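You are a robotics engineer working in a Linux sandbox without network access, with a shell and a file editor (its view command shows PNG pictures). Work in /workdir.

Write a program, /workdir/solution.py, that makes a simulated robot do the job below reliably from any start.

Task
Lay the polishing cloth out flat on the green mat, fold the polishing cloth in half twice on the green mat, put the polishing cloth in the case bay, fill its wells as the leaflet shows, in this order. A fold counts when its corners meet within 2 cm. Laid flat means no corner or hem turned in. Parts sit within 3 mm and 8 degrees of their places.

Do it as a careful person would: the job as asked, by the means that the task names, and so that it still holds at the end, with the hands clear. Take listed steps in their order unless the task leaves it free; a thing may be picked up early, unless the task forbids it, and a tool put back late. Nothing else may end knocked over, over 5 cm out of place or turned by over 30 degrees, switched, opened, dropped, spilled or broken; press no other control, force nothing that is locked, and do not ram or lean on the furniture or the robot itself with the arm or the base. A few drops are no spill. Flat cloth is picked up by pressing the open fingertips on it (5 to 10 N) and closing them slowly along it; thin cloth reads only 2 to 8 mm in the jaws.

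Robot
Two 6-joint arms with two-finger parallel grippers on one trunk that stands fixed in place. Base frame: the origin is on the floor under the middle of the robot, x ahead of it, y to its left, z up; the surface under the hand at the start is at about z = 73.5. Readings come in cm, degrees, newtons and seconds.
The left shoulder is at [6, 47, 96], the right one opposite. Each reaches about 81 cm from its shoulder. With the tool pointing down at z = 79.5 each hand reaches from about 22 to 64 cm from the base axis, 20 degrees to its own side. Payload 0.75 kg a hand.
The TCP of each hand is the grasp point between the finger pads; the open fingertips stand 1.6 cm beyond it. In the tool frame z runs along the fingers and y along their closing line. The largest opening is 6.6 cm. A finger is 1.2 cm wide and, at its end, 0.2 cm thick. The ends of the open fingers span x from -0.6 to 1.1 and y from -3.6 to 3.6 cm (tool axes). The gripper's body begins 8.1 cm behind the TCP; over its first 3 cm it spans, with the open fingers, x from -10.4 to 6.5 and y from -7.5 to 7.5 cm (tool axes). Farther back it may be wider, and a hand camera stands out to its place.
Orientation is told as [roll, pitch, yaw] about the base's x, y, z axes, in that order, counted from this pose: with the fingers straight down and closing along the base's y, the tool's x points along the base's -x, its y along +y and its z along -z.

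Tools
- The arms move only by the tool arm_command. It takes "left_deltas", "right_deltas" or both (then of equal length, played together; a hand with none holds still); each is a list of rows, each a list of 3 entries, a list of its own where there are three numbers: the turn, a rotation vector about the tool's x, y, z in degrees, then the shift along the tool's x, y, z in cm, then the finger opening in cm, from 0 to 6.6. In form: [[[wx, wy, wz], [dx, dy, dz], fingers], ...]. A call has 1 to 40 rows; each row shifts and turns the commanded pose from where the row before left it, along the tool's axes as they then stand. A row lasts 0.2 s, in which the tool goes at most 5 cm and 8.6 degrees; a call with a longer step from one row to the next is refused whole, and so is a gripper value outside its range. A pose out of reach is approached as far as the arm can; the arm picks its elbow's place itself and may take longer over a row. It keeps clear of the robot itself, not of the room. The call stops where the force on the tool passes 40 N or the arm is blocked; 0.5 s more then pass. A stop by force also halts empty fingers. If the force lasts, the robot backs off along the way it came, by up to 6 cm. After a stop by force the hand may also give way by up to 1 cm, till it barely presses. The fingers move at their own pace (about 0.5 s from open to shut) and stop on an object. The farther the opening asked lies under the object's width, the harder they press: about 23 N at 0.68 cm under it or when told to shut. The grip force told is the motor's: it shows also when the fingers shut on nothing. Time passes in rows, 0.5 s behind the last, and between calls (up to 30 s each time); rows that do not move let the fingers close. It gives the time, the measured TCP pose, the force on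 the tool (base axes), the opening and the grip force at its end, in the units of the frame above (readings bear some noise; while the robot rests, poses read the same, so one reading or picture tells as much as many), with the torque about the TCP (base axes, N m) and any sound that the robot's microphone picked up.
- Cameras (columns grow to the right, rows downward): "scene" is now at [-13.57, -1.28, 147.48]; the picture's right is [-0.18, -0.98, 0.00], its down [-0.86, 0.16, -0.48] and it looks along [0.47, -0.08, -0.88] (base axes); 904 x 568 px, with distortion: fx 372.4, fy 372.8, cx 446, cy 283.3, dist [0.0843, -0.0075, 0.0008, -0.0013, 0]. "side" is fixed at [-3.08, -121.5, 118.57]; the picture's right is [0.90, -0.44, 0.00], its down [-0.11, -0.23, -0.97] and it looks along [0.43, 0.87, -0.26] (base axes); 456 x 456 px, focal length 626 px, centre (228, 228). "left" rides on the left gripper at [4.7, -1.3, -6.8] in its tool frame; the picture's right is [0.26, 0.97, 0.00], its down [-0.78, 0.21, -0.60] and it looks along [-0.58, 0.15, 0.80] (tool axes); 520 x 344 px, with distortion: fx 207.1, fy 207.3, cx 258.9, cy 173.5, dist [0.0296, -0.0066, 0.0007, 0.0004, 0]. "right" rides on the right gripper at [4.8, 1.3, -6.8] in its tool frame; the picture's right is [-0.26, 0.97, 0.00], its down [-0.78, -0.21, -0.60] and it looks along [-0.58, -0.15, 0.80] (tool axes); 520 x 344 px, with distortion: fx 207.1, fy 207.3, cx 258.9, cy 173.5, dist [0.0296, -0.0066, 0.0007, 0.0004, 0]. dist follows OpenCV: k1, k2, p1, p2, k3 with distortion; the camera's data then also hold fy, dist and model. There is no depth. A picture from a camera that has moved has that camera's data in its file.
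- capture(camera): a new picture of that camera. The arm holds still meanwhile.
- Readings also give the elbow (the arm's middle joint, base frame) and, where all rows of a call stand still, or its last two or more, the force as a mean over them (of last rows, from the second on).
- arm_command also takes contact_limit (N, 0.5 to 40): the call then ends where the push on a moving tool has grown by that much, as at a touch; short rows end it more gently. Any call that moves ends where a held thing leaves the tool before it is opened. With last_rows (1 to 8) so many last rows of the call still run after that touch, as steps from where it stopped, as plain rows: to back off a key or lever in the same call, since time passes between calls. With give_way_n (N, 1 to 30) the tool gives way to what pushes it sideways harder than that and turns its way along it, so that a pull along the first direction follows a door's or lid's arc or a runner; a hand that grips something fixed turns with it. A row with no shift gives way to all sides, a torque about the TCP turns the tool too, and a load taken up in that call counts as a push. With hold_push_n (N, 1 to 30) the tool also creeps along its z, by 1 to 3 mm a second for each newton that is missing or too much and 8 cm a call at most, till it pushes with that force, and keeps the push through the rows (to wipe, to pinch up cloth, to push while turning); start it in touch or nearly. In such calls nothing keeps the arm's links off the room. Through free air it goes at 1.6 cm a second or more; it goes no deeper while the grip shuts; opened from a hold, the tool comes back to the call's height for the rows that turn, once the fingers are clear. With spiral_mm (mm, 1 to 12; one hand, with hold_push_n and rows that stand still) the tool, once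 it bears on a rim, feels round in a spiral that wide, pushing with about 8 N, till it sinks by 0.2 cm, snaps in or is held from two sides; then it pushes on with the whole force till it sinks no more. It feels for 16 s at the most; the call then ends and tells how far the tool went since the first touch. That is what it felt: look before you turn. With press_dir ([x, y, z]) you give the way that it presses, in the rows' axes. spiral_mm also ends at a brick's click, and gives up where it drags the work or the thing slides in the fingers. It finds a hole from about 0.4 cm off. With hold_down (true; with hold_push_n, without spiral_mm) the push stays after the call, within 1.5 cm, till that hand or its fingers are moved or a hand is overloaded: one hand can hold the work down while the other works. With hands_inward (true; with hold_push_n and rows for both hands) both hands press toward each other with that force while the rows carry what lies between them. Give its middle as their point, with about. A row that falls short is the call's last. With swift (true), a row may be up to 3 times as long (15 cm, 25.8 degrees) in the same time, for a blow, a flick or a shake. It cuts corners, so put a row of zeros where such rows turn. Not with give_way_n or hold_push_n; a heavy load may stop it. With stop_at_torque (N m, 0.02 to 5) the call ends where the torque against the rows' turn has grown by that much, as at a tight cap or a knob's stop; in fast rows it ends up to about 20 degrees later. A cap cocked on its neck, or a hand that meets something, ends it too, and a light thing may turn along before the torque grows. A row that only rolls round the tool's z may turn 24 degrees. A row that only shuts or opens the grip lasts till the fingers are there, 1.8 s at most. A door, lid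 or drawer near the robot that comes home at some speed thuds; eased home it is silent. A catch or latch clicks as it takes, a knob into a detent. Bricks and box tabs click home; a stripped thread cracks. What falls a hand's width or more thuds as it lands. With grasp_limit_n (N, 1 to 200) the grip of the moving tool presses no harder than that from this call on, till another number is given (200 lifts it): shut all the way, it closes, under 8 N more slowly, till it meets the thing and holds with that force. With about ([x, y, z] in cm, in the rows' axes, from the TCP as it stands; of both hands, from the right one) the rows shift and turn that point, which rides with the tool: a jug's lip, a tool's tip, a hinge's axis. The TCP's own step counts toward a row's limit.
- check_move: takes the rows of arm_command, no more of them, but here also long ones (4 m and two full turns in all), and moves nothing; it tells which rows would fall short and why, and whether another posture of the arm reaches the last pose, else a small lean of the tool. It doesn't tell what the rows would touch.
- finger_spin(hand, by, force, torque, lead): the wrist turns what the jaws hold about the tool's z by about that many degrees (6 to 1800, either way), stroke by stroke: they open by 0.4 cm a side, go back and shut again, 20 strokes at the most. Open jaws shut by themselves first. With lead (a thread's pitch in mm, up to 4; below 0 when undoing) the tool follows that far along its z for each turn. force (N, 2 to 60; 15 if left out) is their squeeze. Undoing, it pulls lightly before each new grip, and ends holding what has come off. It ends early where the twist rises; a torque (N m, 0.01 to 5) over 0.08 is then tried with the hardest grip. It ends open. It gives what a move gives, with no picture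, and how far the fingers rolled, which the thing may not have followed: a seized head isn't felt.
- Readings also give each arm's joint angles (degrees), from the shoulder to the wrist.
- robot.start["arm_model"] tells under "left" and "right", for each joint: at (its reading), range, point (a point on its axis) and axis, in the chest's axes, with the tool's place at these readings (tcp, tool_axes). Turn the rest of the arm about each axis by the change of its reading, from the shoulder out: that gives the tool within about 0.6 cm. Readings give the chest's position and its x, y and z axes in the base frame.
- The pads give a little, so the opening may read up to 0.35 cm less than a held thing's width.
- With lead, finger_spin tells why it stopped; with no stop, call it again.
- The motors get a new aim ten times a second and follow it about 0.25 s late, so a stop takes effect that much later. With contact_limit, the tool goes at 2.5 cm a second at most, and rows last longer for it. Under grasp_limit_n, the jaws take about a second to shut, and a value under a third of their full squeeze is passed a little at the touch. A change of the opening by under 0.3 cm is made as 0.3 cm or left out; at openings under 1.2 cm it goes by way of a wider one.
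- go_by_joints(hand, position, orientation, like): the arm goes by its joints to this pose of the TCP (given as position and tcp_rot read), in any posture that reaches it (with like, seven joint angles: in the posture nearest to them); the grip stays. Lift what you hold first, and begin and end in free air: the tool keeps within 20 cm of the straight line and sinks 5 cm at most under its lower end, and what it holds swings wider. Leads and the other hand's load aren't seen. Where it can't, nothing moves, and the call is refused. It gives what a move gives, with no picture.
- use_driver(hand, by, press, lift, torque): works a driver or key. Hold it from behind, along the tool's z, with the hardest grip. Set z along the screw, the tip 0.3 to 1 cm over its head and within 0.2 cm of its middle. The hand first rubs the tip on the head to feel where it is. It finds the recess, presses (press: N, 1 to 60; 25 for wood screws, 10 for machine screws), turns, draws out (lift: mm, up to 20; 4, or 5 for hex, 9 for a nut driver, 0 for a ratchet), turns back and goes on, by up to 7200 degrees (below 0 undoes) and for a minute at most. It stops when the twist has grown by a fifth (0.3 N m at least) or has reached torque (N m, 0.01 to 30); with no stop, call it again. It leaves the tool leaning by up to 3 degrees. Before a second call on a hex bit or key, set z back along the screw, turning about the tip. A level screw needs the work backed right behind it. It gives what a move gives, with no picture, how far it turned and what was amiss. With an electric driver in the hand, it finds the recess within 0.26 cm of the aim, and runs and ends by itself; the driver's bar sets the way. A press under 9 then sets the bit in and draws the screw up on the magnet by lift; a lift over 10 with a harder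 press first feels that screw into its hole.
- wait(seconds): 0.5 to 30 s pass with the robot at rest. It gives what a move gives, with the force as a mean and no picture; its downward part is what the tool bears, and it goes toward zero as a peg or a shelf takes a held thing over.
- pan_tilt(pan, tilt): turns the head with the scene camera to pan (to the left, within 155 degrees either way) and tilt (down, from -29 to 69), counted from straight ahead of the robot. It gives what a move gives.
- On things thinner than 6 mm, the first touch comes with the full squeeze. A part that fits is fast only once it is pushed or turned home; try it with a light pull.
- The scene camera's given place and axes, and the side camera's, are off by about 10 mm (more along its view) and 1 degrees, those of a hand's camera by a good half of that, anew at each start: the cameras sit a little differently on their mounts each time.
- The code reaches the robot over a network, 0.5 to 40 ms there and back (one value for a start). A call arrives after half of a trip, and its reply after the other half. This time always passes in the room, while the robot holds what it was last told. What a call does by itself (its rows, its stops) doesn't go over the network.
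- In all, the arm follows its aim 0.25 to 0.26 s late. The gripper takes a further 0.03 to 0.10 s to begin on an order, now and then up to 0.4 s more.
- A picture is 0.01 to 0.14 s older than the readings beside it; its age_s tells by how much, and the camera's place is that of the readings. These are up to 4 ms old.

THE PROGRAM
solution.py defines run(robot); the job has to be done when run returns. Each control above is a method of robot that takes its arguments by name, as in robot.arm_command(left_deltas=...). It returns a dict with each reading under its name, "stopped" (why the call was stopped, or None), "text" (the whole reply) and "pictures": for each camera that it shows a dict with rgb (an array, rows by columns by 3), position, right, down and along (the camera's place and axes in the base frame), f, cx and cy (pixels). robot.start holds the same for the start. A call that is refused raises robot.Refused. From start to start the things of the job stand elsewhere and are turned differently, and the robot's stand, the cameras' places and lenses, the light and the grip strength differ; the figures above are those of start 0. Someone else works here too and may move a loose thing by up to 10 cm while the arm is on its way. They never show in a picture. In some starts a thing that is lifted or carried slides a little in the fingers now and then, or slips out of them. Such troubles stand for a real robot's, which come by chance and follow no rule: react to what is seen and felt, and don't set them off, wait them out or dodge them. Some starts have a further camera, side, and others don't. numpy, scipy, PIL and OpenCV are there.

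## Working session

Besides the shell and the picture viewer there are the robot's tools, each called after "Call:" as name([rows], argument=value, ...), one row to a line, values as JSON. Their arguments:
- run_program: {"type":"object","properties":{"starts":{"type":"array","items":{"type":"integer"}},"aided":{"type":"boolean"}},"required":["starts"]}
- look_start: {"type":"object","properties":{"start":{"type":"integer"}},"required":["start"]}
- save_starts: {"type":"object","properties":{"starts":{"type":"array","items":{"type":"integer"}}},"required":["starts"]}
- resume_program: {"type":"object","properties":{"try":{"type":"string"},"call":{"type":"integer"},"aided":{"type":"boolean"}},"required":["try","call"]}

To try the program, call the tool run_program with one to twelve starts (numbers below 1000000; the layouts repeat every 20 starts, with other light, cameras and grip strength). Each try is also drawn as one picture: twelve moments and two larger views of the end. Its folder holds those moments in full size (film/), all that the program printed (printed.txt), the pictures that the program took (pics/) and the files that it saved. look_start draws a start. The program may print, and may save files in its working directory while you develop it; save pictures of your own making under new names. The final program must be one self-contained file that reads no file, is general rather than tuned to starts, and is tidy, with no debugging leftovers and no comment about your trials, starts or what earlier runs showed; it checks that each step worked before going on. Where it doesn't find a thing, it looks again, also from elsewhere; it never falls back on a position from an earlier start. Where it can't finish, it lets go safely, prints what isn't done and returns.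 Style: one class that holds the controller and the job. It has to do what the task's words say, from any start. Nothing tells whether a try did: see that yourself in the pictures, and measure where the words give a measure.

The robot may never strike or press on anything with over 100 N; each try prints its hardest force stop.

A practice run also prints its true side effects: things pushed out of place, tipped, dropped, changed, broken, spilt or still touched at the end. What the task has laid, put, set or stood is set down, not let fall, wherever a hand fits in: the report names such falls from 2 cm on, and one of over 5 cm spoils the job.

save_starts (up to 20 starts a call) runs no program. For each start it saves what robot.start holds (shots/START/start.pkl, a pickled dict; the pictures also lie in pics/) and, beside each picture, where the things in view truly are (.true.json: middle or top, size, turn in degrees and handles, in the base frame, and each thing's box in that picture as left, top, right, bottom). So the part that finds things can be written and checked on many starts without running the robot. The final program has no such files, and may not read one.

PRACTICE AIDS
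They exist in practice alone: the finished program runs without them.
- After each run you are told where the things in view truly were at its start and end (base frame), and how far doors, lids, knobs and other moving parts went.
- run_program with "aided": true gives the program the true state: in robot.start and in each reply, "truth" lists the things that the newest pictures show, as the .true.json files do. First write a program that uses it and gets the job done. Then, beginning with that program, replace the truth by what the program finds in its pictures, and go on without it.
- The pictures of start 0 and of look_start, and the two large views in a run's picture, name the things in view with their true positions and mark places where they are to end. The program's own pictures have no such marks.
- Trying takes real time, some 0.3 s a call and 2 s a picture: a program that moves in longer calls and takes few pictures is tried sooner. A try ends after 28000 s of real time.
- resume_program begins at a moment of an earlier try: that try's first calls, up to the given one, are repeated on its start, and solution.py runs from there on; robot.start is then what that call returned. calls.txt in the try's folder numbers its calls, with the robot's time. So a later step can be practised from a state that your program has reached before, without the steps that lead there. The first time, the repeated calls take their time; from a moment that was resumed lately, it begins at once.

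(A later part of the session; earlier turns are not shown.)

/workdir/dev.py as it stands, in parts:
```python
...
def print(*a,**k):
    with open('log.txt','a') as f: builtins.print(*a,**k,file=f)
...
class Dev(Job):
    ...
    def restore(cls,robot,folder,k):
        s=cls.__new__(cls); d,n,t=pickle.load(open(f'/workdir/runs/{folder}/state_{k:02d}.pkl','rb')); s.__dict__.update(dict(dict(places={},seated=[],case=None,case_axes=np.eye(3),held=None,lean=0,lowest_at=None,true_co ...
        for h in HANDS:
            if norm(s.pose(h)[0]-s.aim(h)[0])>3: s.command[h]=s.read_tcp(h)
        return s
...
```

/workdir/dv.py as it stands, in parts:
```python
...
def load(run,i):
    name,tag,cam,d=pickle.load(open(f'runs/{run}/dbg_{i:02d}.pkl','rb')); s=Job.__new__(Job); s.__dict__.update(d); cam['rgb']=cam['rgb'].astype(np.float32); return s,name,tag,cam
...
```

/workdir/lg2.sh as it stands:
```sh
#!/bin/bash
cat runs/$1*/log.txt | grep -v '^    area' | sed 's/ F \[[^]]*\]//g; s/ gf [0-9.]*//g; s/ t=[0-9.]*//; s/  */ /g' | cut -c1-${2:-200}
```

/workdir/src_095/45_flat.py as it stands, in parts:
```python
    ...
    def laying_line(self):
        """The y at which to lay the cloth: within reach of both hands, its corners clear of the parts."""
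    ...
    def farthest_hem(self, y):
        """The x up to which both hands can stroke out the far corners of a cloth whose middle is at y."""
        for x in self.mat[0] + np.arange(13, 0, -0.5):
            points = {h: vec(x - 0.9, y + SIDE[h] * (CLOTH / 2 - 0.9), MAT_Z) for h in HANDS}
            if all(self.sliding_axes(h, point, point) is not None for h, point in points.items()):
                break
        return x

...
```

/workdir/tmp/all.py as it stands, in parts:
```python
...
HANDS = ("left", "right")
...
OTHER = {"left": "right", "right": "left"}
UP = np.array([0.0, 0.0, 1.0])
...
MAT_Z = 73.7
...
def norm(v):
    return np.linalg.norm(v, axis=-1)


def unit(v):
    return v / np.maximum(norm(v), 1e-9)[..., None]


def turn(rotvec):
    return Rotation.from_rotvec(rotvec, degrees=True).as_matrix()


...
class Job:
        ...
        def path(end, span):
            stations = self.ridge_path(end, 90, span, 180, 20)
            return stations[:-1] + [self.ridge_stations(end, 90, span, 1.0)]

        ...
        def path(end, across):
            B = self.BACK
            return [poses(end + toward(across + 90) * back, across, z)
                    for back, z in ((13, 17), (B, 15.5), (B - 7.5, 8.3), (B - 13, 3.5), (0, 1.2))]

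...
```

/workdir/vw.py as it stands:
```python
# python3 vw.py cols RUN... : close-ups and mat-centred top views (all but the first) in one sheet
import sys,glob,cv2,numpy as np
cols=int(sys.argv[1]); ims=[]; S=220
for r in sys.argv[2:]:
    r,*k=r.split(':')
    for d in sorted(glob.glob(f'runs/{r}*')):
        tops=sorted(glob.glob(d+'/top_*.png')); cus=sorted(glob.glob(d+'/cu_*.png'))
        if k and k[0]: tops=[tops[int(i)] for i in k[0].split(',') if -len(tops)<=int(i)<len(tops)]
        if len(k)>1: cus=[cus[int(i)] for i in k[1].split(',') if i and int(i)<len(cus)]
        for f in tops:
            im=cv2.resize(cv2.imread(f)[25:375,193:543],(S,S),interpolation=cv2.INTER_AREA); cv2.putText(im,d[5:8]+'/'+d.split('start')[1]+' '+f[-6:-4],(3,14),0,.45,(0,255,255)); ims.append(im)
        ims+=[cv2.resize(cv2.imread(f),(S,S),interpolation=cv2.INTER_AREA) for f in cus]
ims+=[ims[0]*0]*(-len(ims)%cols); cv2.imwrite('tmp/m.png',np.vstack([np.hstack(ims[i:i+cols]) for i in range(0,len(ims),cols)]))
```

View /workdir/tmp/m.png

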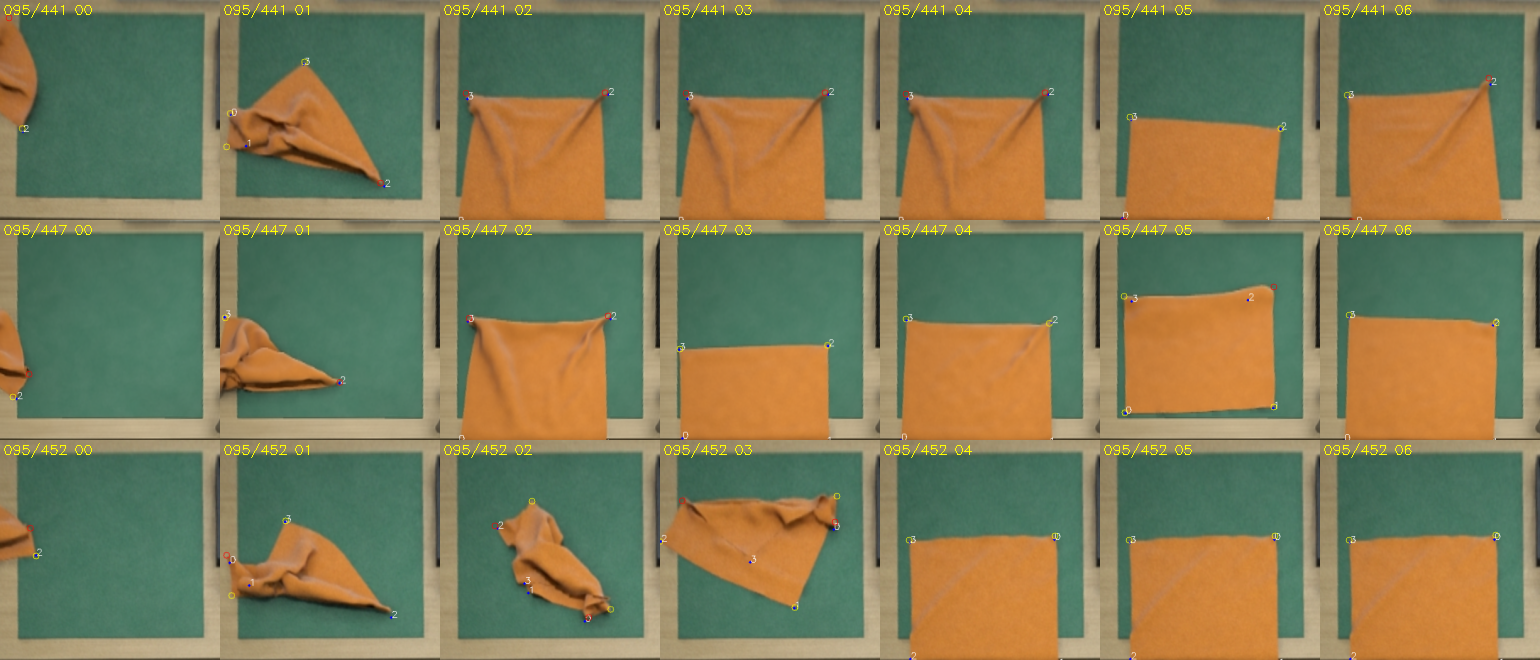

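```bash
cd /workdir && cat > tmp/t1.py <<'EOF'
import sys; sys.path.insert(0,'/workdir')
from dev import *
from builtins import print
import time
class R: start=pickle.load(open('/workdir/shots/0/start.pkl','rb')); Refused=Exception
for d in sorted(glob.glob('runs/095_*')):
    s=Dev.restore(R,d[5:],0); s.line=None; s.grip_turn={h:0 for h in HANDS}; t=time.time()
    y=s.laying_line(); print(d[5:],int(d[-3:])%20,s.mat[:2].round(1),'line %.1f'%(y-s.mat[1]),'far %.1f'%(s.farthest_hem(y)-s.mat[0]),'%.1fs'%(time.time()-t))
EOF
python3 tmp/t1.py; sed -n '/def sliding_axes/,/def corner_stroke/p;/def farthest_hem/,/def square/p' src_093/45_flat.py; diff <(sed -n '/def reaches/,/@staticmethod/p' src_093/10_arms.py) <(sed -n '/def reaches/,/@staticmethod/p' src/10_arms.py)
```

```text
095_start440 0 [50.1  4.8] line 0.0 far 0.5 1.7s
095_start441 1 [54.4 16.3] line 2.4 far 4.0 2.2s
095_start442 2 [45.6 11.6] line 1.6 far 13.0 1.1s
095_start443 3 [48.7  5.4] line -0.8 far 5.5 1.2s
095_start444 4 [52.9 -0.2] line -0.8 far 4.0 1.0s
095_start445 5 [55.2 16.8] line 0.0 far 0.5 2.0s
095_start447 7 [51.3 -4.3] line 2.4 far 3.0 1.0s
095_start448 8 [46.   2.6] line -0.8 far 9.5 0.8s
095_start449 9 [45.  5.] line 0.8 far 4.0 1.4s
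095_start452 12 [50.9 12.6] line 1.6 far 10.0 1.3s
095_start454 14 [45.7 15.9] line 2.4 far 10.0 2.0s
095_start458 18 [51.   0.6] line -0.8 far 5.0 1.2s
    def farthest_hem(self, y):
        """The x up to which both hands can stroke out the far corners of a cloth whose middle is at y."""
        for x in self.mat[0] + np.arange(13, 0, -0.5):
            points = {h: vec(x - 0.9, y + SIDE[h] * (CLOTH / 2 - 0.9), MAT_Z) for h in HANDS}
            if all(self.sliding_axes(h, point, point) is not None for h, point in points.items()):
                break
        return x

    def square_corners(self, sight):
    def sliding_axes(self, hand, start, end):
        """Tool axes with which the shut fingertips can stroke the mat from start to end; or None."""
        far = max(start, end, key=lambda p: norm(p - self.shoulder[hand]))
        out = self.bearing(hand, far)
        for change in sorted(range(-90, 91, 30), key=abs):
            for lean in range(0, 47, 2):
                axes = turn(toward(out - 90) * lean) @ tool_axes(out + change)
                if self.reaches(hand, far - UP * 1.2, axes, 1.5):
                    if min(self.clearance(p, axes, 0) for p in (start, end)) > 0.8:
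                        return axes
                    break
        return None

    def pull_corners(self, sight):
        """Stroke the far corners out to where the near hem says that they belong, the whole cloth onto the mat."""
        far_left, near_left, near_right, far_right = self.square_corners(sight)
        corners, middle = {"left": far_left, "right": far_right}, (near_left["tip"] + near_right["tip"]) / 2
        across = unit(at_height(near_left["tip"] - near_right["tip"], 0))
        ahead = np.cross(across, UP)

        def strokes():
            starts = {h: at_height(c["tip"] + toward(c["yaw"]) * self.PULL_IN, MAT_Z) for h, c in corners.items()}
            wanted = self.mat[0] - 17.7 - min(near_left["tip"][0], near_right["tip"][0])
            for more in np.arange(max(0.5, wanted), -1.6, -0.5):
                ends = {h: at_height(middle + ahead * (CLOTH - 0.3 + more) + across * SIDE[h] * (CLOTH / 2 + 0.2)
                                     - unit(ahead + across * SIDE[h]) * self.PULL_IN, MAT_Z) for h in HANDS}
                axes = {h: self.sliding_axes(h, starts[h], ends[h]) for h in HANDS}
                if all(a is not None for a in axes.values()):
                    return {h: (starts[h] + UP * (0.1 + 0.49 * np.sin(np.radians(lean_of(axes[h])))), axes[h], ends[h])
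                            for h in HANDS}
            return None

        plan = strokes()
        if plan is None:
            return
        self.approach({h: (point + UP * 6, axes) for h, (point, axes, _) in plan.items()}, OPEN)
        corners = {h: self.corner_from_hand(h, corners[h]) or corners[h] for h in HANDS}
        plan = strokes() or plan
        self.approach({h: (point + UP * 4.5, axes) for h, (point, axes, _) in plan.items()}, 0)
        self.touch_down({h: plan[h][:2] for h in HANDS})
        self.correct_touch({h: plan[h][:2] for h in HANDS}, 0.45)
        self.slide({h: plan[h][2] for h in HANDS})
        self.lift_off(*HANDS)

    def lay_flat(self):
        """Lay the cloth out till it is seen to lie flat on the mat; gives that sight, or None."""
        laid, drawn, pulls = 0, False, 0
        for attempt in range(24):
            sight = self.see_cloth()
            if sight is None:
                return None
            if self.is_flat(sight, 0.5 * (attempt // 8)):
                return sight
            if laid < 0 and pulls < 2 and self.is_nearly_flat(sight):
                pulls += 1
                self.pull_corners(sight)
                continue
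            hem = self.hem_to_take(sight, -laid or -1, 6 if laid else 2)
            self.trace("hem %s" % (hem and (round(hem[0], 1), hem[2]),), [])
            drawn = hem is None or hem[0] > (9 if drawn else 6 if attempt else 2.5)
            laid, pulls = 0, 0
            if drawn:
                self.draw_out(sight)
            elif self.lay_out(*hem[1:]):
                laid = hem[2]
            self.put_down()
        return None
```

```bash
cd /workdir && for r in 443 445 448 442; do echo "=== $r"; grep -B7 'lay .* False' runs/095_start$r/log.txt | grep -v '^    area\|miss\|flat?' | sed 's/ F \[[^]]*\]//g; s/ gf [0-9.]*//g; s/  */ /g; s/array//g; s/np.float64//g' | cut -c1-210 | head -20; done
```

```text
=== 443
[111] hem ((1.2), (1.0)) t=154.0
[124] down off [([-0.1 , -0.02, 0.09]), ([-0.04, 0.12, 0.16])] t=165.7 | l at [-14.7 14.2 0.1] lag [-0.1 0.5 -0.8] yaw -41 lean 0 op 4.58 | r at [ -9.9 -13.1 0.2] lag [-0.6 0. -1. ] yaw 56 lean 1 op 4.58
[127] pinch t=169.4 | l at [-15. 14.1 2.2] lag [0.4 0.2 0.4] yaw -41 lean 0 op 0.13 | r at [ -9.9 -14. 1.1] lag [0. 0.8 1.5] yaw 56 lean 2 op 0.18
[139] hang 29.2 way 1 t=181.8 | l at [ 2.2 13.9 32.3] lag [0.8 1.7 0.7] yaw -46 lean 25 op 0.13 | r at [ 2.4 -15.6 31.8] lag [ 0.6 -1.6 1.2] yaw 46 lean 24 op 0.18
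 [142] TEXT left hand out of reach, approached as far as the arm can: row 19 (row 19: the arm would meet the robot's body; short by 0.9 cm and 0.0 degrees)
R lay 1.0 False t=190
--
[286] down off [([-0.09, -0. , 5.95])] t=380.9 | r at [-23.7 -3.8 5.8] lag [-0.3 0.4 -0.4] yaw 71 lean 1 op 5.59
 [296] TEXT right hand out of reach, approached as far as the arm can: row 1 (row 1: the arm would meet the robot's body; short by 0.5 cm and 0.0 degrees)
 [297] TEXT right hand out of reach, approached as far as the arm can: row 1 (row 1: the arm would meet the robot's body; short by 0.8 cm and 0.0 degrees)
 [298] TEXT right hand out of reach, approached as far as the arm can: row 1 (row 1: the arm would meet the robot's body; short by 0.8 cm and 0.0 degrees)
[298] down off [([0.22, 0.47, 0.92])] t=393.8 | r at [-23.6 -2.9 0.7] lag [-0.5 -0.2 -0.9] yaw -16 lean 1 op 6.19
[301] pinch t=397.1 | r at [-23.8 -4.3 1.2] lag [0. 0.9 1.2] yaw -16 lean 3 op 0.0
R lay 1.0 False t=397
--
[341] hem ((3.5), (1.0)) t=451.9
[355] down off [([-0.08, -0.11, 0.12]), ([ 0.01, -0.05, 0.08])] t=464.3 | l at [-16.6 15.6 0.1] lag [-0.3 0.2 -0.5] yaw -61 lean 1 op 4.58 | r at [-22.9 -8.2 -0.1] lag [ 0.1 -0. -1.5] yaw 33 lean 0 op 4.65
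[358] pinch t=468.3 | l at [-17. 15.5 2. ] lag [0.5 0.2 0.6] yaw -61 lean 0 op 0.31 | r at [-23. -8.3 2.2] lag [0. 0.1 0.2] yaw 34 lean 1 op 0.13
[365] hang 24.7 way 1 t=477.1 | l at [ 2.4 11.9 31.9] lag [0.6 1.5 1.1] yaw -46 lean 24 op 0.31 | r at [ 2.4 -13.1 32. ] lag [ 0.6 -2. 1. ] yaw 47 lean 23 op 0.13
 [368] TEXT left hand out of reach, approached as far as the arm can: row 19 (row 19: the arm would meet the robot's body; short by 1.1 cm and 0.0 degrees)
=== 445
[118] pinch t=138.3 | r at [-25.9 -8.9 0.9] lag [0. 0.6 1.5] yaw 30 lean 5 op 0.0
[130] down off [([0.27, 0.52, 0.2 ])] t=148.9 | r at [-23.8 -8.5 -0. ] lag [-0.3 -0.6 -1.8] yaw 78 lean 7 op 5.57
[133] pinch t=152.1 | r at [-23.9 -9.5 1. ] lag [-0.1 0.4 1.4] yaw 78 lean 5 op 0.0
[146] down off [([-0.06, -0.13, -2.11])] t=164.8 | r at [-24.4 -7.2 -2.3] lag [-0.4 0.2 -0.2] yaw -2 lean 28 op 6.21
[149] pinch t=168.6 | r at [-24.5 -7.5 1.1] lag [0.1 0.3 1.3] yaw -2 lean 28 op 0.0
R lay 1.0 False t=169
--
[240] down off [([0.08, 0.03, 0.5 ])] t=282.5 | r at [-22.7 -5.5 0.3] lag [-0.3 -0.8 -1.8] yaw 82 lean 17 op 5.57
[243] pinch t=285.6 | r at [-22.6 -6.1 1.4] lag [-0.2 0.5 1. ] yaw 82 lean 15 op 0.0
[256] down off [([-0.16, -0.28, -1.92])] t=297.6 | r at [-24.6 -4.9 -2.1] lag [-0.1 0.1 -0.2] yaw 13 lean 28 op 6.21
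[259] pinch t=301.5 | r at [-24.5 -5.2 0.6] lag [0.1 0.6 1.8] yaw 13 lean 27 op 0.0
R lay 1.0 False t=302
--
[602] down off [([ 0.16, -0.08, 0.18])] t=756.0 | r at [-23.6 -10.3 -0. ] lag [-0.4 -0.5 -2.2] yaw 88 lean 5 op 5.57
[605] pinch t=759.3 | r at [-23.8 -11.1 1. ] lag [0. 0.9 1.4] yaw 88 lean 2 op 0.0
[618] down off [([-0.31, -0.18, -1.88])] t=771.8 | r at [-24.3 -8.6 -2.1] lag [-0.1 0.3 -0.4] yaw 9 lean 10 op 6.21
[621] pinch t=775.1 | r at [-24.6 -9.1 1. ] lag [0.6 0.6 1.4] yaw 9 lean 9 op 0.16
[632] hang 26.0 way 1 t=787.8 | l at [-4.7 12.9 32.3] lag [0.2 2. 0.7] yaw -46 lean 24 op 0.16 | r at [ -5.7 -13.4 31.7] lag [ 1.2 -1.6 1.3] yaw 6 lean 42 op 0.16
 [635] STOP stopped in row 11 (right hand): the held thing left the tool; the commanded pose is now the measured one
R lay 1.0 False t=795
=== 448
[61] hem ((7.8), (1.0)) t=84.6
[74] down off [([-0.05, -0.05, 0.05]), ([0.13, 0.09, 0.38])] t=97.4 | l at [-1.2 22. -0.1] lag [-0.2 0.3 -1.3] yaw -91 lean 0 op 4.67 | r at [-12. -2.2 0.4] lag [-0.1 -0.1 -0.8] yaw -15 lean 0 op 4.62
 [75] STOP stopped in row 2 (left hand): the force on the tool passed its limit at 40 N (the readings are from after the stop); the commanded pose is now the measured one
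[81] pinch t=104.2 | l at [-1.8 22. 1.5] lag [ 0.6 -0. 0.9] yaw -91 lean 1 op 0.2 | r at [-12. -2.5 1.7] lag [-0.1 0.2 0.9] yaw -15 lean 0 op 0.22
[102] hang 39.8 way 1 t=123.9 | l at [ 2.3 19.1 32.4] lag [0.7 1.7 0.6] yaw -47 lean 25 op 0.2 | r at [ 2.1 -21. 32.4] lag [ 0.9 -1.5 0.6] yaw 46 lean 25 op 0.22
[105] laid t=132.3 | l at [-22.5 24.3 2. ] lag [-0.5 0.4 -0.5] yaw -45 lean 1 op 0.19 | r at [-22.9 -15. 2.3] lag [-0.1 -0.8 -0.8] yaw 45 lean 2 op 0.22
R lay 1.0 False t=132
--
[155] hem ((8.6), (1.0)) t=210.9
[168] down off [([-0.15, 0.08, 0.18]), ([0.01, 0.21, 0.03])] t=222.8 | l at [-12. 14.2 0.2] lag [-0. 0. -0.8] yaw -37 lean 1 op 4.52 | r at [-7.7 -8. 0. ] lag [-0. 0.3 -0.9] yaw 56 lean 1 op 4.57
[171] pinch t=226.1 | l at [-12.2 13.9 2.2] lag [0.3 0.2 0.4] yaw -37 lean 1 op 0.31 | r at [-7.9 -8.7 1.1] lag [0.2 0.6 1.5] yaw 56 lean 2 op 0.2
 [172] STOP stopped in row 8 (right hand): the force on the tool passed its limit at 40 N (the readings are from after the stop); the commanded pose is now the measured one
R lay 1.0 False t=228
--
[216] down off [([ 0.02, -0.06, 0.09]), ([-0.25, -0.02, 0.04])] t=294.0 | l at [-0.7 10. 0.1] lag [-0.6 0.9 -1.6] yaw 11 lean 0 op 4.52 | r at [-10.4 -6.5 0. ] lag [ 0.1 0.6 -0.5] yaw 22 lean 0 op 4.51
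[219] pinch t=297.7 | l at [-1. 9.7 1.9] lag [0.3 0.3 0.7] yaw 11 lean 1 op 0.0 | r at [-10.6 -7.1 1. ] lag [0.5 0.6 1.6] yaw 22 lean 2 op 0.2
[230] down off [([ 0.09, -0.09, 0.1 ])] t=306.0 | l at [-0.9 10. 0.1] lag [-0.5 1. -1.8] yaw 11 lean 0 op 5.08
[233] pinch t=309.9 | l at [-1.1 9.9 1.9] lag [0.2 0.2 0.7] yaw 11 lean 1 op 0.1
 [234] STOP stopped in row 3 (left hand): the held thing left the tool; the commanded pose is now the measured one
R lay -1.0 False t=311
=== 442
[257] hang 33.1 way -1 t=345.9 | l at [-14.8 18.3 33.2] lag [ 0.8 1.7 -0.2] yaw 43 lean 26 op 0.18 | r at [-15.4 -15. 32.4] lag [ 1.4 -1.8 0.6] yaw 136 lean 25 op 0.4
[259] laid t=354.1 | l at [ 9.8 19.1 0.3] lag [0.7 1.4 0. ] yaw 44 lean 1 op 0.15 | r at [ 9.8 -12.2 0.8] lag [ 0.7 -1.2 -0.5] yaw 135 lean 28 op 0.33
R lay -1.0 True t=358
[263] SNAP 8 see t=364.1 [[4.3, -6.5, 0.1], [11.2, -9.0, 0.8], [8.3, 16.8, 4.3], [-13.9, 2.2, 0.1]] top 78.0 open 0.55
[263] hem ((2.3), (1.0)) t=364.1
R lay 1.0 False t=369
--
[280] down off [([-0.23, 0.05, -0.04])] t=385.6 | l at [-13. 2.5 -0. ] lag [ 0.1 0.3 -1. ] yaw -9 lean 0 op 4.6
[283] pinch t=389.4 | l at [-13. 3. 1.8] lag [ 0.2 -0.5 0.8] yaw -9 lean 1 op 0.11
[284] dragged t=393.1 | l at [-11.4 -11.7 0.6] lag [-0.2 -0.3 -0.3] yaw 81 lean 0 op 0.09
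[289] SNAP 10 see t=400.5 [[4.3, -6.5, 0.1], [11.2, -7.8, 0.1], [-2.7, 14.4, 1.9], [-12.5, -11.1, 1.1]] top 77.3 open 0.42
[289] hem ((8.3), (-1.0)) t=400.5
R lay -1.0 False t=405
--
[440] hem ((2.9), (-1.0)) t=590.7
[452] down off [([ 0.02, -0.07, 0.01]), ([0.21, 0.19, 0.11])] t=602.4 | l at [11.1 15. 0. ] lag [ 0. 0.3 -1. ] yaw 41 lean 0 op 4.49 | r at [ 4.3 -10.5 0.1] lag [ 0.2 -0.6 -1.1] yaw 92 lean 32 op 4.64
[455] pinch t=605.7 | l at [10.4 14.9 1.2] lag [0.7 0.1 1.4] yaw 41 lean 2 op 0.15 | r at [ 3.6 -10.5 1. ] lag [ 0.5 -0.1 1.6] yaw 93 lean 31 op 0.22
[466] hang 29.8 way -1 t=617.9 | l at [-14.3 16.9 33.2] lag [ 0.3 0.8 -0.2] yaw 44 lean 26 op 0.0 | r at [-14.9 -13.2 32.4] lag [ 0.9 -1.2 0.6] yaw 96 lean 25 op 0.22
R lay -1.0 False t=618
```

```bash
cd /workdir && python3 vw.py 8 095_start442:5,6,7,8,9,10,11,12 095_start449:8,9,10,11,12,13,14,15 095_start448:1,2,3,4,5,6,7,8 095_start444:1,2,3,4,5,6,7,8
```

```text
(no output)
```

View /workdir/tmp/m.png

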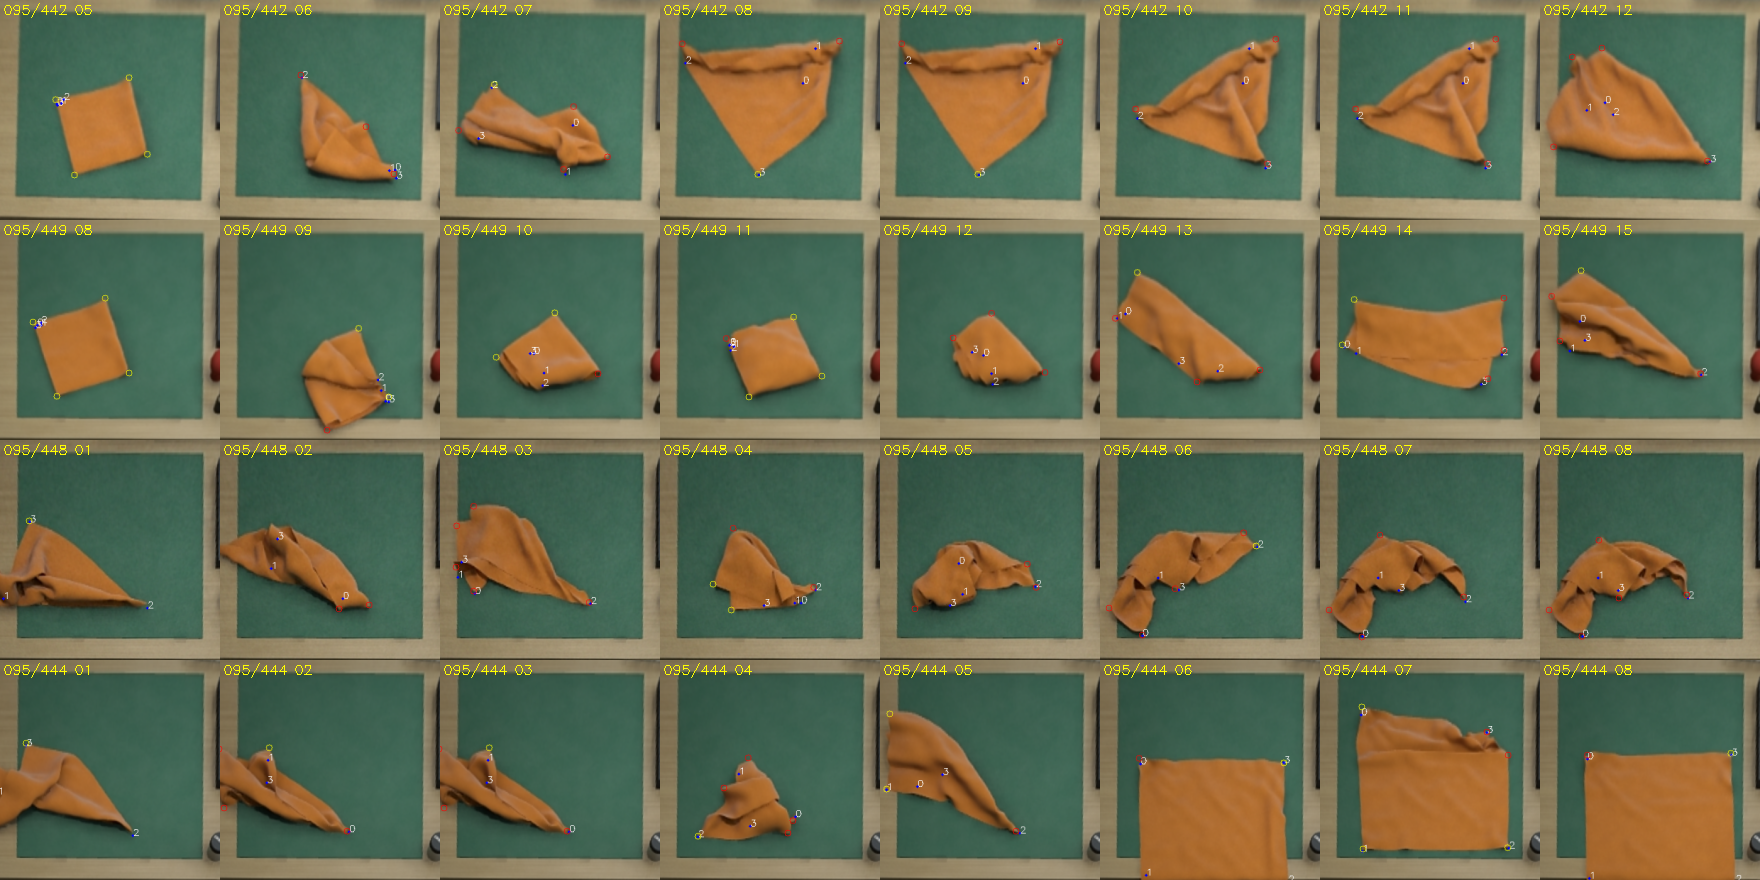

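```bash
cd /workdir && for r in 448 444 452 440; do echo "=== $r"; grep -A7 'SNAP 1 ' runs/095_start$r/log.txt | grep -v 'miss\|flat?' | sed 's/ F \[[^]]*\]//g; s/ gf [0-9.]*//g; s/  */ /g; s/array//g; s/np.float64//g' | cut -c1-260 ; done
cat > tmp/t2.py <<'EOF'
import sys; sys.path.insert(0,'/workdir')
from dev import *
from builtins import print
for f in sorted(glob.glob('runs/%s*/cyc_*.pkl'%sys.argv[1])):
    d=pickle.load(open(f,'rb')); hem,fold,far=d['grip']; a=unit(hem-fold); n=np.cross(UP,a)
    print(f[5:-4],d['v'],far,'strip left/right len',((d['strip']-hem)@n).round(2))
    for tag,c,poses,op,across in d['stage']:
        if c is None: continue
        p=poses[far][0]; q=poses[OTHER[far]][0]; u=unit(p-q); w=unit(np.cross(UP,u)); v=np.cross(u,w)
        print('  ',tag,'along',((c-p)@u).round(1),'side',((c-p)@w).round(1),'up',((c-p)@v).round(1),'gap %.1f'%norm(p-q),'z %.1f %.1f'%(p[2]-MAT_Z,q[2]-MAT_Z),list(op.values()))
    c=d['end']; e=(c-c.mean(0))@turn(UP*d['across']); print('   end along',e[:,0].round(1),'out',e[:,1].round(1),'z',(c[:,2]-MAT_Z).round(1),'%.2f'%norm(c[:,None]-c[None]).max())
EOF
python3 tmp/t2.py 095; grep -h '^\[.*R \(far\|slid\|hem\|square\)' runs/095_start44[29]/log.txt | cut -c1-220
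```

```text
=== 448
[37] SNAP 1 see t=51.3 [[-4.6, 24.3, -0.1], [-10.7, 21.2, -0.1], [-12.6, -7.4, 1.6], [4.6, 15.9, 0.1]] top 79.1 open 0.36
 area 296 sides 16.8 32.6 over 7.1 | [ 4.8 16. ] y-158 a91 b0.3 r14,10 d0.2 | [-11.3 25.9] y-57 a90 b0.4 r6,6 d0.8 | [-4.6 25. ] y-143 a60 b1.0 r5,6 d3.3
[37] hem None t=51.3
R draw
[37] draw out [-11.26 25.91 0.1 ] t=51.3
[51] down off [([-0.05, -0.07, 0. ])] t=63.8 | l at [-10.9 24.6 -0.2] lag [-0.3 0.6 -1.1] yaw -55 lean 0 op 4.59
=== 444
[37] SNAP 1 see t=54.5 [[-10.3, 30.4, -0.1], [-5.8, 22.3, -0.1], [-14.0, -4.5, 0.9], [3.8, 16.7, 0.1]] top 77.9 open 0.39
 area 311 sides 17.1 34.3 over 11.6 | [-10. 30.4] y-79 a88 b0.2 r6,14 d0.0 | [ 4.3 16.7] y-149 a91 b0.3 r7,12 d0.1 | [ 0.3 24. ] y-162 a100 b0.3 r5,6 d1.0
[37] hem None t=54.5
R draw
[37] draw out [-10.01 30.38 0.1 ] t=54.5
[48] down off [([-0.29, 0.25, 0.18])] t=66.3 | l at [-10.4 29.6 -0. ] lag [ 0.1 -0. -0.7] yaw -79 lean 1 op 4.52
=== 452
[41] SNAP 1 see t=54.6 [[-3.6, 20.0, 1.8], [-8.0, 16.1, 0.1], [-14.4, -12.2, 1.6], [4.6, 8.9, 0.1]] top 78.2 open 0.36
 area 285 sides 15.7 33.2 over 1.9 | [-10.1 19.6] y-46 a93 b0.4 r32,7 d0.4 | [4.8 8.9] y-157 a96 b0.3 r10,10 d0.5 | [-2.1 20.5] y-142 a48 b0.4 r10,4 d2.5
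[41] hem None t=54.6
R draw
[41] draw out [-10.11 19.55 0.1 ] t=54.6
[53] down off [([ 0.14, -0.08, 0.14])] t=65.7 | l at [-9.4 18.6 -0.1] lag [ 0.1 -0.1 -0.8] yaw -45 lean 1 op 4.61
=== 440
[38] SNAP 1 see t=50.6 [[-4.8, 23.1, 0.3], [-9.8, 18.5, 0.1], [-13.1, -10.3, 1.2], [6.2, 11.4, 0.1]] top 77.3 open 0.41
 area 331 sides 21.0 29.4 over 5.4 | [ 6.7 11.3] y-176 a96 b0.3 r14,22 d0.4 | [-9.9 24.2] y-63 a103 b0.5 r6,6 d1.5 | [-5.4 23.3] y-131 a119 b0.1 r6,4 d2.1
[38] hem None t=50.6
R draw
[38] draw out [-9.91 24.18 0.1 ] t=50.6
[50] down off [([-0.05, -0.04, 0.06])] t=61.6 | l at [-10.2 22.1 -0.1] lag [ 0.3 0.3 -0.4] yaw -55 lean 0 op 4.56
095_start442/cyc_0 {'B': 19.0, 'S': 0.0, 'T': 30} left strip left/right len [ 14.47 -14.44 -14.84  14.87]
   down along [-0.2  0.1  0.3 -0.6] side [ 14.4 -14.5 -14.6  14.2] up [-0.  -0.   0.6  0.7] gap 13.5 z 0.1 0.4 [4.51, 3.7]
   hung along [0.8 0.1 0.6 0. ] side [-0.5 -0.8 -1.7  0.9] up [-13.5 -13.  -12.7 -12.7] gap 13.4 z 14.6 14.0 [0.22, 0.22]
   tilted along [0.8 0.4 1.1 0.2] side [ 1.  -0.  -1.   1.2] up [-13.4 -13.2 -12.7 -12.8] gap 13.2 z 16.2 15.9 [0.22, 0.22]
   laid along [-0.2 -0.3  0.4 -0.4] side [13.4 12.5 11.8 13.2] up [-0.8 -1.  -1.1 -0.1] gap 13.7 z 1.2 1.1 [0.22, 0.22]
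   end along [-0.  -0.1  0.5 -0.3] out [ 0.6 -0.2 -0.9  0.5] z [0.4 0.2 0.1 1.1] 1.97
095_start449/cyc_0 {'B': 19.0, 'S': 0.4, 'T': 0} left strip left/right len [ 14.59 -14.83 -14.83  14.78]
   down along [-0.  -0.3 -0.2 -0.2] side [ 14.2 -15.1 -14.6  14.2] up [0.  0.  0.6 0.6] gap 13.7 z 0.1 0.5 [4.5, 3.72]
   hung along [ 0.5 -0.3  0.9  0.4] side [ 0.8  0.4 -1.7  1.6] up [-13.4 -13.1 -12.8 -13. ] gap 13.2 z 14.4 14.0 [0.22, 0.28]
   laid along [-0.3 -0.5 -0.1 -0.6] side [13.4 12.5 12.5 13.9] up [-0.7 -0.8 -1.1 -0.1] gap 13.9 z 1.2 1.0 [0.22, 0.31]
   end along [ 0.1 -0.1  0.3 -0.3] out [ 0.3 -0.5 -0.6  0.7] z [0.5 0.4 0.1 1.1] 1.74
[126] R far left scene [-0.23 -1.56  0.1 ] [-15.36  -1.93   0.1 ] seen [array([-0.43, -1.56,  0.1 ]), array([-15.14,  -1.88,   0.1 ])] t=167.4
[141] R slid [-1.49  0.05 -0.04] t=180.0
[145] R hem [-0.66 -1.56  0.1 ] fold [-15.17  -1.88   0.1 ] width 14.51 t=184.1
[157] R square at [-3.09 -3.93  0.  ] 15 cost 3 t=194.3
[204] R far left scene [0.9 2.5 0.1] [-14.33   1.89   0.1 ] seen [array([0.74, 2.44, 0.1 ]), array([-14.08,   1.81,   0.1 ])] t=254.0
[219] R slid [-1.5   0.02  0.01] t=266.8
[223] R hem [0.47 2.43 0.1 ] fold [-14.15   1.81   0.1 ] width 14.64 t=270.9
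[237] R square at [-3.    0.02  0.  ] 15 cost 3 t=285.4
```

```bash
cd /workdir && grep -h -A3 "laid t" runs/095_*/log.txt | grep -B1 -A2 "R lay 1.0 True" | grep -v "^R\|^--\|^    area" | sed 's/ F \[[^]]*\]//g; s/ gf [0-9.]*//g; s/  */ /g; s/ lag \[[^]]*\]//g; s/ yaw [-0-9]* lean [0-9]* op [0-9.]*//g; s/ top.*//' | paste - - | cut -c1-200 | head -24; ls runs/095_start441/pics | sed -n 20,40p | tr '\n' ' '
```

```text
[121] laid t=164.4 | l at [-26.6 11.6 2.1] | r at [-26.7 -11.9 2.1]	[126] SNAP 4 see t=170.8 [[1.2, -14.0, 0.6], [-22.3, -13.1, -5.0], [-22.2, 14.0, -6.0], [-0.1, 15.3, 0.1]]
[403] laid t=476.5 | l at [-26.4 13.5 2.1] | r at [-26.7 -13.4 2.3]	[408] SNAP 11 see t=483.9 [[-23.0, 14.4, -7.2], [-24.4, -13.5, -8.5], [-2.9, -17.3, 1.0], [-0.7, 11.4, 1.5]]
[580] laid t=716.0 | l at [-26.4 14. 2.1] | r at [-26.6 -13.9 2.2]	[585] SNAP 19 see t=722.7 [[-22.4, -14.6, -5.8], [-21.7, 13.3, -7.4], [-2.3, 16.8, 0.1], [0.7, -11.5, 0.3]]
[144] laid t=171.8 | l at [-26.5 16.9 2. ] | r at [-26.7 -12. 2.8]	[149] SNAP 5 see t=178.6 [[-22.5, 17.4, -9.7], [-23.6, -10.9, -11.6], [-4.8, -14.1, 0.5], [-2.9, 15.7, 0.1]]
[235] laid t=275.2 | l at [-26.5 17.6 1.8] | r at [-26.7 -12.1 3. ]	[240] SNAP 9 see t=282.2 [[-22.6, 17.1, -11.1], [-23.4, -11.4, -9.3], [-2.5, -10.6, 0.6], [-4.6, 19.1, 0.0]]
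[347] laid t=396.9 | l at [-26.6 15.8 2. ] | r at [-26.6 -10.7 2.8]	[352] SNAP 13 see t=403.9 [[-22.7, 16.4, -13.5], [-23.6, -11.1, -7.4], [-1.3, -5.2, 0.5], [-12.4, 18.9, 0.1]]
[565] laid t=716.6 | l at [-26.3 16.9 1.8] | r at [-26.6 -12. 2.6]	[570] SNAP 21 see t=723.5 [[-22.9, -12.6, -5.3], [-0.7, -9.7, 0.1], [1.1, 15.7, 0.8], [-21.5, 16.4, -5.4]]
[414] laid t=558.6 | l at [-22.1 15.5 2.1] | r at [-22.3 -12.3 2.1]	[419] SNAP 14 see t=565.4 [[3.8, 16.1, 1.0], [-23.0, 15.1, -2.4], [-24.0, -13.5, -0.8], [5.2, -13.0, 0.1]]
[631] laid t=837.8 | l at [-22. 14.9 2.1] | r at [-22.4 -12. 2.1]	[636] SNAP 21 see t=850.2 [[-23.7, -13.3, -3.5], [-1.7, 0.9, 0.1], [-20.4, 17.4, 1.3], [-15.7, 10.2, 1.6]]
[131] laid t=194.5 | l at [-26.7 11.8 2.3] | r at [-26.5 -13.9 2. ]	[136] SNAP 6 see t=201.2 [[0.2, 13.8, 0.1], [-21.9, 12.7, -5.3], [-23.3, -15.6, -5.9], [0.4, -14.7, 0.1]]
[241] laid t=327.4 | l at [-26.5 13. 2.1] | r at [-26.2 -14.9 1.9]	[246] SNAP 10 see t=334.0 [[1.1, 12.7, 0.1], [-21.4, 12.9, -5.0], [-23.3, -15.7, -6.2], [0.2, -15.8, 0.1]]
[342] laid t=441.6 | l at [-26.5 13.5 2.3] | r at [-26.2 -15.5 2.1]	[347] SNAP 13 see t=448.3 [[-1.0, 13.4, 0.1], [-21.6, 13.7, -7.0], [-22.3, -15.7, -7.0], [-0.6, -15.2, 0.5]]
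[437] laid t=555.8 | l at [-26.4 13.4 1.8] | r at [-26.4 -15.3 2.1]	[442] SNAP 16 see t=564.0 [[-0.9, 12.5, 0.1], [-21.8, 13.0, -6.7], [-22.3, -16.4, -7.0], [-0.8, -16.1, 0.4]]
[528] laid t=665.7 | l at [-26.5 13. 2. ] | r at [-26.4 -14.8 2.1]	[533] SNAP 19 see t=673.9 [[0.5, 11.9, 0.1], [-22.3, 13.6, -5.5], [-22.5, -15.4, -6.9], [-0.6, -16.6, 0.1]]
[646] laid t=819.6 | l at [-26.6 12.4 2.1] | r at [-26.6 -14.2 2.4]	[651] SNAP 23 see t=826.2 [[0.3, 12.3, 1.8], [0.3, -15.8, 1.5], [-24.5, -12.9, -5.6], [-22.8, 12.3, -5.6]]
[343] laid t=410.5 | l at [-26.6 10.8 2.1] | r at [-27.2 -10.8 2.4]	[348] SNAP 7 see t=419.7 [[-26.5, -11.7, -9.7], [-21.5, 10.1, -8.0], [-5.6, 11.9, 0.5], [-4.7, -15.5, 0.3]]
[499] laid t=626.9 | l at [-26.4 15. 2.1] | r at [-27. -14.4 2.5]	[504] SNAP 13 see t=633.5 [[0.6, -13.1, 0.1], [-0.7, 16.1, 0.1], [-22.5, 13.0, -7.0], [-23.1, -15.3, -5.0]]
[120] laid t=145.0 | l at [-26.8 17.6 2.3] | r at [-26.4 -12.3 2.1]	[125] SNAP 3 see t=151.4 [[-22.5, 17.4, -12.1], [-23.6, -11.2, -10.9], [-4.2, -11.6, 0.4], [-4.9, 18.1, 0.1]]
[208] laid t=253.7 | l at [-26.7 16.8 2.3] | r at [-26.4 -12.2 2.2]	[213] SNAP 6 see t=260.4 [[-23.1, 17.1, -5.6], [-23.8, -12.3, -6.5], [-0.1, -12.6, 1.5], [1.5, 16.1, 0.1]]
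[424] laid t=539.0 | l at [-26.4 15.7 2.1] | r at [-26.2 -11.1 2.1]	[429] SNAP 13 see t=545.5 [[-23.3, 16.5, -6.3], [-24.5, -12.1, -6.4], [-0.3, -12.1, 1.5], [0.3, 16.8, 1.3]]
[596] laid t=754.4 | l at [-26.4 16.1 2.1] | r at [-26.3 -11.2 2.2]	[601] SNAP 18 see t=760.6 [[-23.9, -12.8, -6.0], [0.6, -11.1, 0.8], [-1.6, 17.3, 1.1], [-22.2, 15.9, -7.3]]
[742] laid t=915.4 | l at [-26.7 15.5 2.2] | r at [-26.3 -10.8 2.2]	Traceback (most recent call last):
 File "solution.py", line 53, in run	[148] laid t=185.8 | l at [-21.6 14.2 2.1] | r at [-21.2 -14.5 1.9]
[153] SNAP 5 see t=192.2 [[-22.9, 14.5, 0.1], [-24.3, -14.7, 0.3], [5.2, -15.9, 0.4], [6.8, 12.9, 0.5]]	[592] laid t=787.2 | l at [-21.8 13.6 2.4] | r at [-21.1 -13.9 1.9]
016_right.png 018_right.json 018_right.png 022_scene.json 022_scene.png 024_scene.json 024_scene.png 026_left.json 026_left.png 048_scene.json 048_scene.png 050_left.json 050_left.png 051_right.json 051_right.png 085_scene.json 085_scene.png 087_scene.json 087_scene.png 089_scene.json 089_scene.png 
```

```bash
cd /workdir && grep -h -B1 "STOP.*force" runs/095_start448/log.txt runs/095_start443/log.txt runs/095_start452/log.txt runs/095_start458/log.txt | grep -v '^--' | sed 's/ gf [0-9.]*//g; s/  */ /g; s/array//g; s/: the force.*//; s/ t=[0-9.]*//' | cut -c1-240 | head -44; grep -h "STOP\|TEXT" runs/095_*/log.txt | sed 's/^ *\[[0-9]*\] //; s/[0-9.]\+/N/g' | cut -c1-130 | sort | uniq -c | sort -rn
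```

```text
[74] down off [([-0.05, -0.05, 0.05]), ([0.13, 0.09, 0.38])] | l at [-1.2 22. -0.1] lag [-0.2 0.3 -1.3] yaw -91 lean 0 F [-6.0, 5.9, 18.9] op 4.67 | r at [-12. -2.2 0.4] lag [-0.1 -0.1 -0.8] yaw -15 lean 0 F [-3.7, -7.0, 11.7] op 4.62
 [75] STOP stopped in row 2 (left hand)
[171] pinch | l at [-12.2 13.9 2.2] lag [0.3 0.2 0.4] yaw -37 lean 1 F [2.9, -6.5, -6.4] op 0.31 | r at [-7.9 -8.7 1.1] lag [0.2 0.6 1.5] yaw 56 lean 2 F [7.9, 9.6, -5.6] op 0.2
 [172] STOP stopped in row 8 (right hand)
R lay 1.0 False
 [175] STOP stopped in row 7 (left hand)
[197] pinch | l at [-0.2 -9.2 1.4] lag [ 0.8 -0.1 1.2] yaw -77 lean 33 F [-10.0, 9.6, 1.5] op 0.1
 [198] STOP stopped in row 10 (left hand)
[254] down off [([ 0.1 , -0.25, -0.06])] | l at [-17.2 13.8 -0.1] lag [-0.7 0.3 -0.9] yaw 17 lean 1 F [-1.5, 2.5, 18.7] op 4.66
 [255] STOP stopped in row 2 (left hand)
[354] pinch | l at [-20.5 -0.8 1.4] lag [ 0.3 -0.7 1. ] yaw -142 lean 2 F [-0.9, -0.9, -6.4] op 0.07
 [355] STOP stopped in row 15 (left hand)
[371] down off [([ 0.46, -0.22, 0.6 ])] | l at [-3.9 -9.3 0.6] lag [ 0.5 2.1 -3.1] yaw -87 lean 27 F [-2.3, 5.8, 16.4] op 4.62
 [372] STOP stopped in row 2 (left hand)
[382] pinch | l at [-4.9 -9.2 2.4] lag [0.5 0.1 0.2] yaw -88 lean 26 F [-9.9, 11.3, 1.3] op 0.19
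 [383] STOP stopped in row 9 (left hand)
[405] pinch | l at [-2.6 -3.9 1.7] lag [0. 0.2 0.9] yaw -34 lean 12 F [14.5, -18.5, -5.8] op 0.27
 [406] STOP stopped in row 6 (left hand)
[421] down off [([ 0.11, -0.21, 0.13]), ([-0.05, -0.12, 0.06])] | l at [-3.4 3.7 0.1] lag [-0. -0. -1.3] yaw 33 lean 0 F [-13.3, 15.8, 14.3] op 4.74 | r at [-15.6 -8.9 0.1] lag [-0.2 0.6 -0.6] yaw 125 lean 0 F [-8.9, -15.9, 18.4] op 4.49
 [423] STOP stopped in row 5 (left hand)
[424] pinch | l at [-3.2 3.2 0.2] lag [-0. 0. -0.] yaw 32 lean 1 F [-7.0, 7.5, -0.8] op 0.22 | r at [-15.7 -9.2 0.6] lag [ 0. -0. 0.] yaw 125 lean 2 F [-3.0, -4.5, 2.9] op 0.15
 [425] STOP stopped in row 4 (left hand)
[445] pinch | l at [-15.2 3.8 1.5] lag [ 0.1 -0.8 1.1] yaw -33 lean 2 F [1.0, 1.4, -5.4] op 0.31
 [446] STOP stopped in row 13 (left hand)
[491] pinch | l at [-19.2 -6.9 1. ] lag [-0.2 -0.5 1.4] yaw -141 lean 2 F [1.8, -3.0, -6.0] op 0.15
 [492] STOP stopped in row 14 (left hand)
[512] pinch | l at [-22.9 2. 2.1] lag [0.8 0.6 0.3] yaw 11 lean 0 F [2.1, -3.5, -6.0] op 0.2
 [513] STOP stopped in row 14 (left hand)
[551] pinch | l at [-21. 1.7 1.6] lag [ 0.1 -0. 0.8] yaw 14 lean 1 F [2.8, -7.8, -4.1] op 0.27
 [552] STOP stopped in row 13 (left hand)
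[570] down off [([ 0.03, -0.18, 0.23]), ([-0.06, -0.17, 0.12])] | l at [-2.7 5.9 0.2] lag [ 1. 1.8 -2.5] yaw 7 lean 0 F [-11.5, 11.2, 15.9] op 4.49 | r at [-13.6 -8.3 0.1] lag [-0.1 0.6 -0.4] yaw 111 lean 1 F [-9.3, -13.7, 16.2] op 4.45
 [572] STOP stopped in row 7 (left hand)
[573] pinch | l at [-2.5 4.7 1.2] lag [-0. 0. -0.] yaw 6 lean 2 F [-6.7, 8.5, -1.6] op 0.17 | r at [-13.5 -8.7 0.9] lag [-0. -0. 0.] yaw 111 lean 2 F [-4.4, -7.2, 2.4] op 0.24
 [574] STOP stopped in row 4 (left hand)
R lay 1.0 False
 [146] STOP stopped in row 20 (left hand)
R lay 1.0 False
 [372] STOP stopped in row 20 (left hand)
R lay 1.0 False
 [448] STOP stopped in row 20 (left hand)
[465] down off [([0.07, 0.14, 0.18]), ([-0.18, -0.03, -0.01])] | l at [ 6.4 18.7 -0. ] lag [-0.2 -0.3 -1.6] yaw 43 lean 0 F [-14.9, 9.1, 16.7] op 4.42 | r at [-10. -4. -0.] lag [-0.1 0.5 -0.6] yaw 32 lean 1 F [-14.2, -23.0, 17.1] op 4.68
 [466] STOP stopped in row 2 (right hand)
R lay 1.0 False
 [529] STOP stopped in row 20 (left hand)
     93 TEXT right hand out of reach, approached as far as the arm can: row N (row N: the arm would meet the robot's body; short by N cm a
     31 STOP stopped in row N (left hand): the force on the tool passed its limit at N N (the readings are from after the stop); the comma
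     13 STOP stopped in row N (left hand): the held thing left the tool; the commanded pose is now the measured one
     11 STOP stopped in row N (right hand): the force on the tool passed its limit at N N (the readings are from after the stop); the comm
      4 TEXT left hand out of reach, approached as far as the arm can: row N (row N: the arm would meet the robot's body; short by N cm an
      2 STOP stopped in row N (right hand): the held thing left the tool; the commanded pose is now the measured one
```

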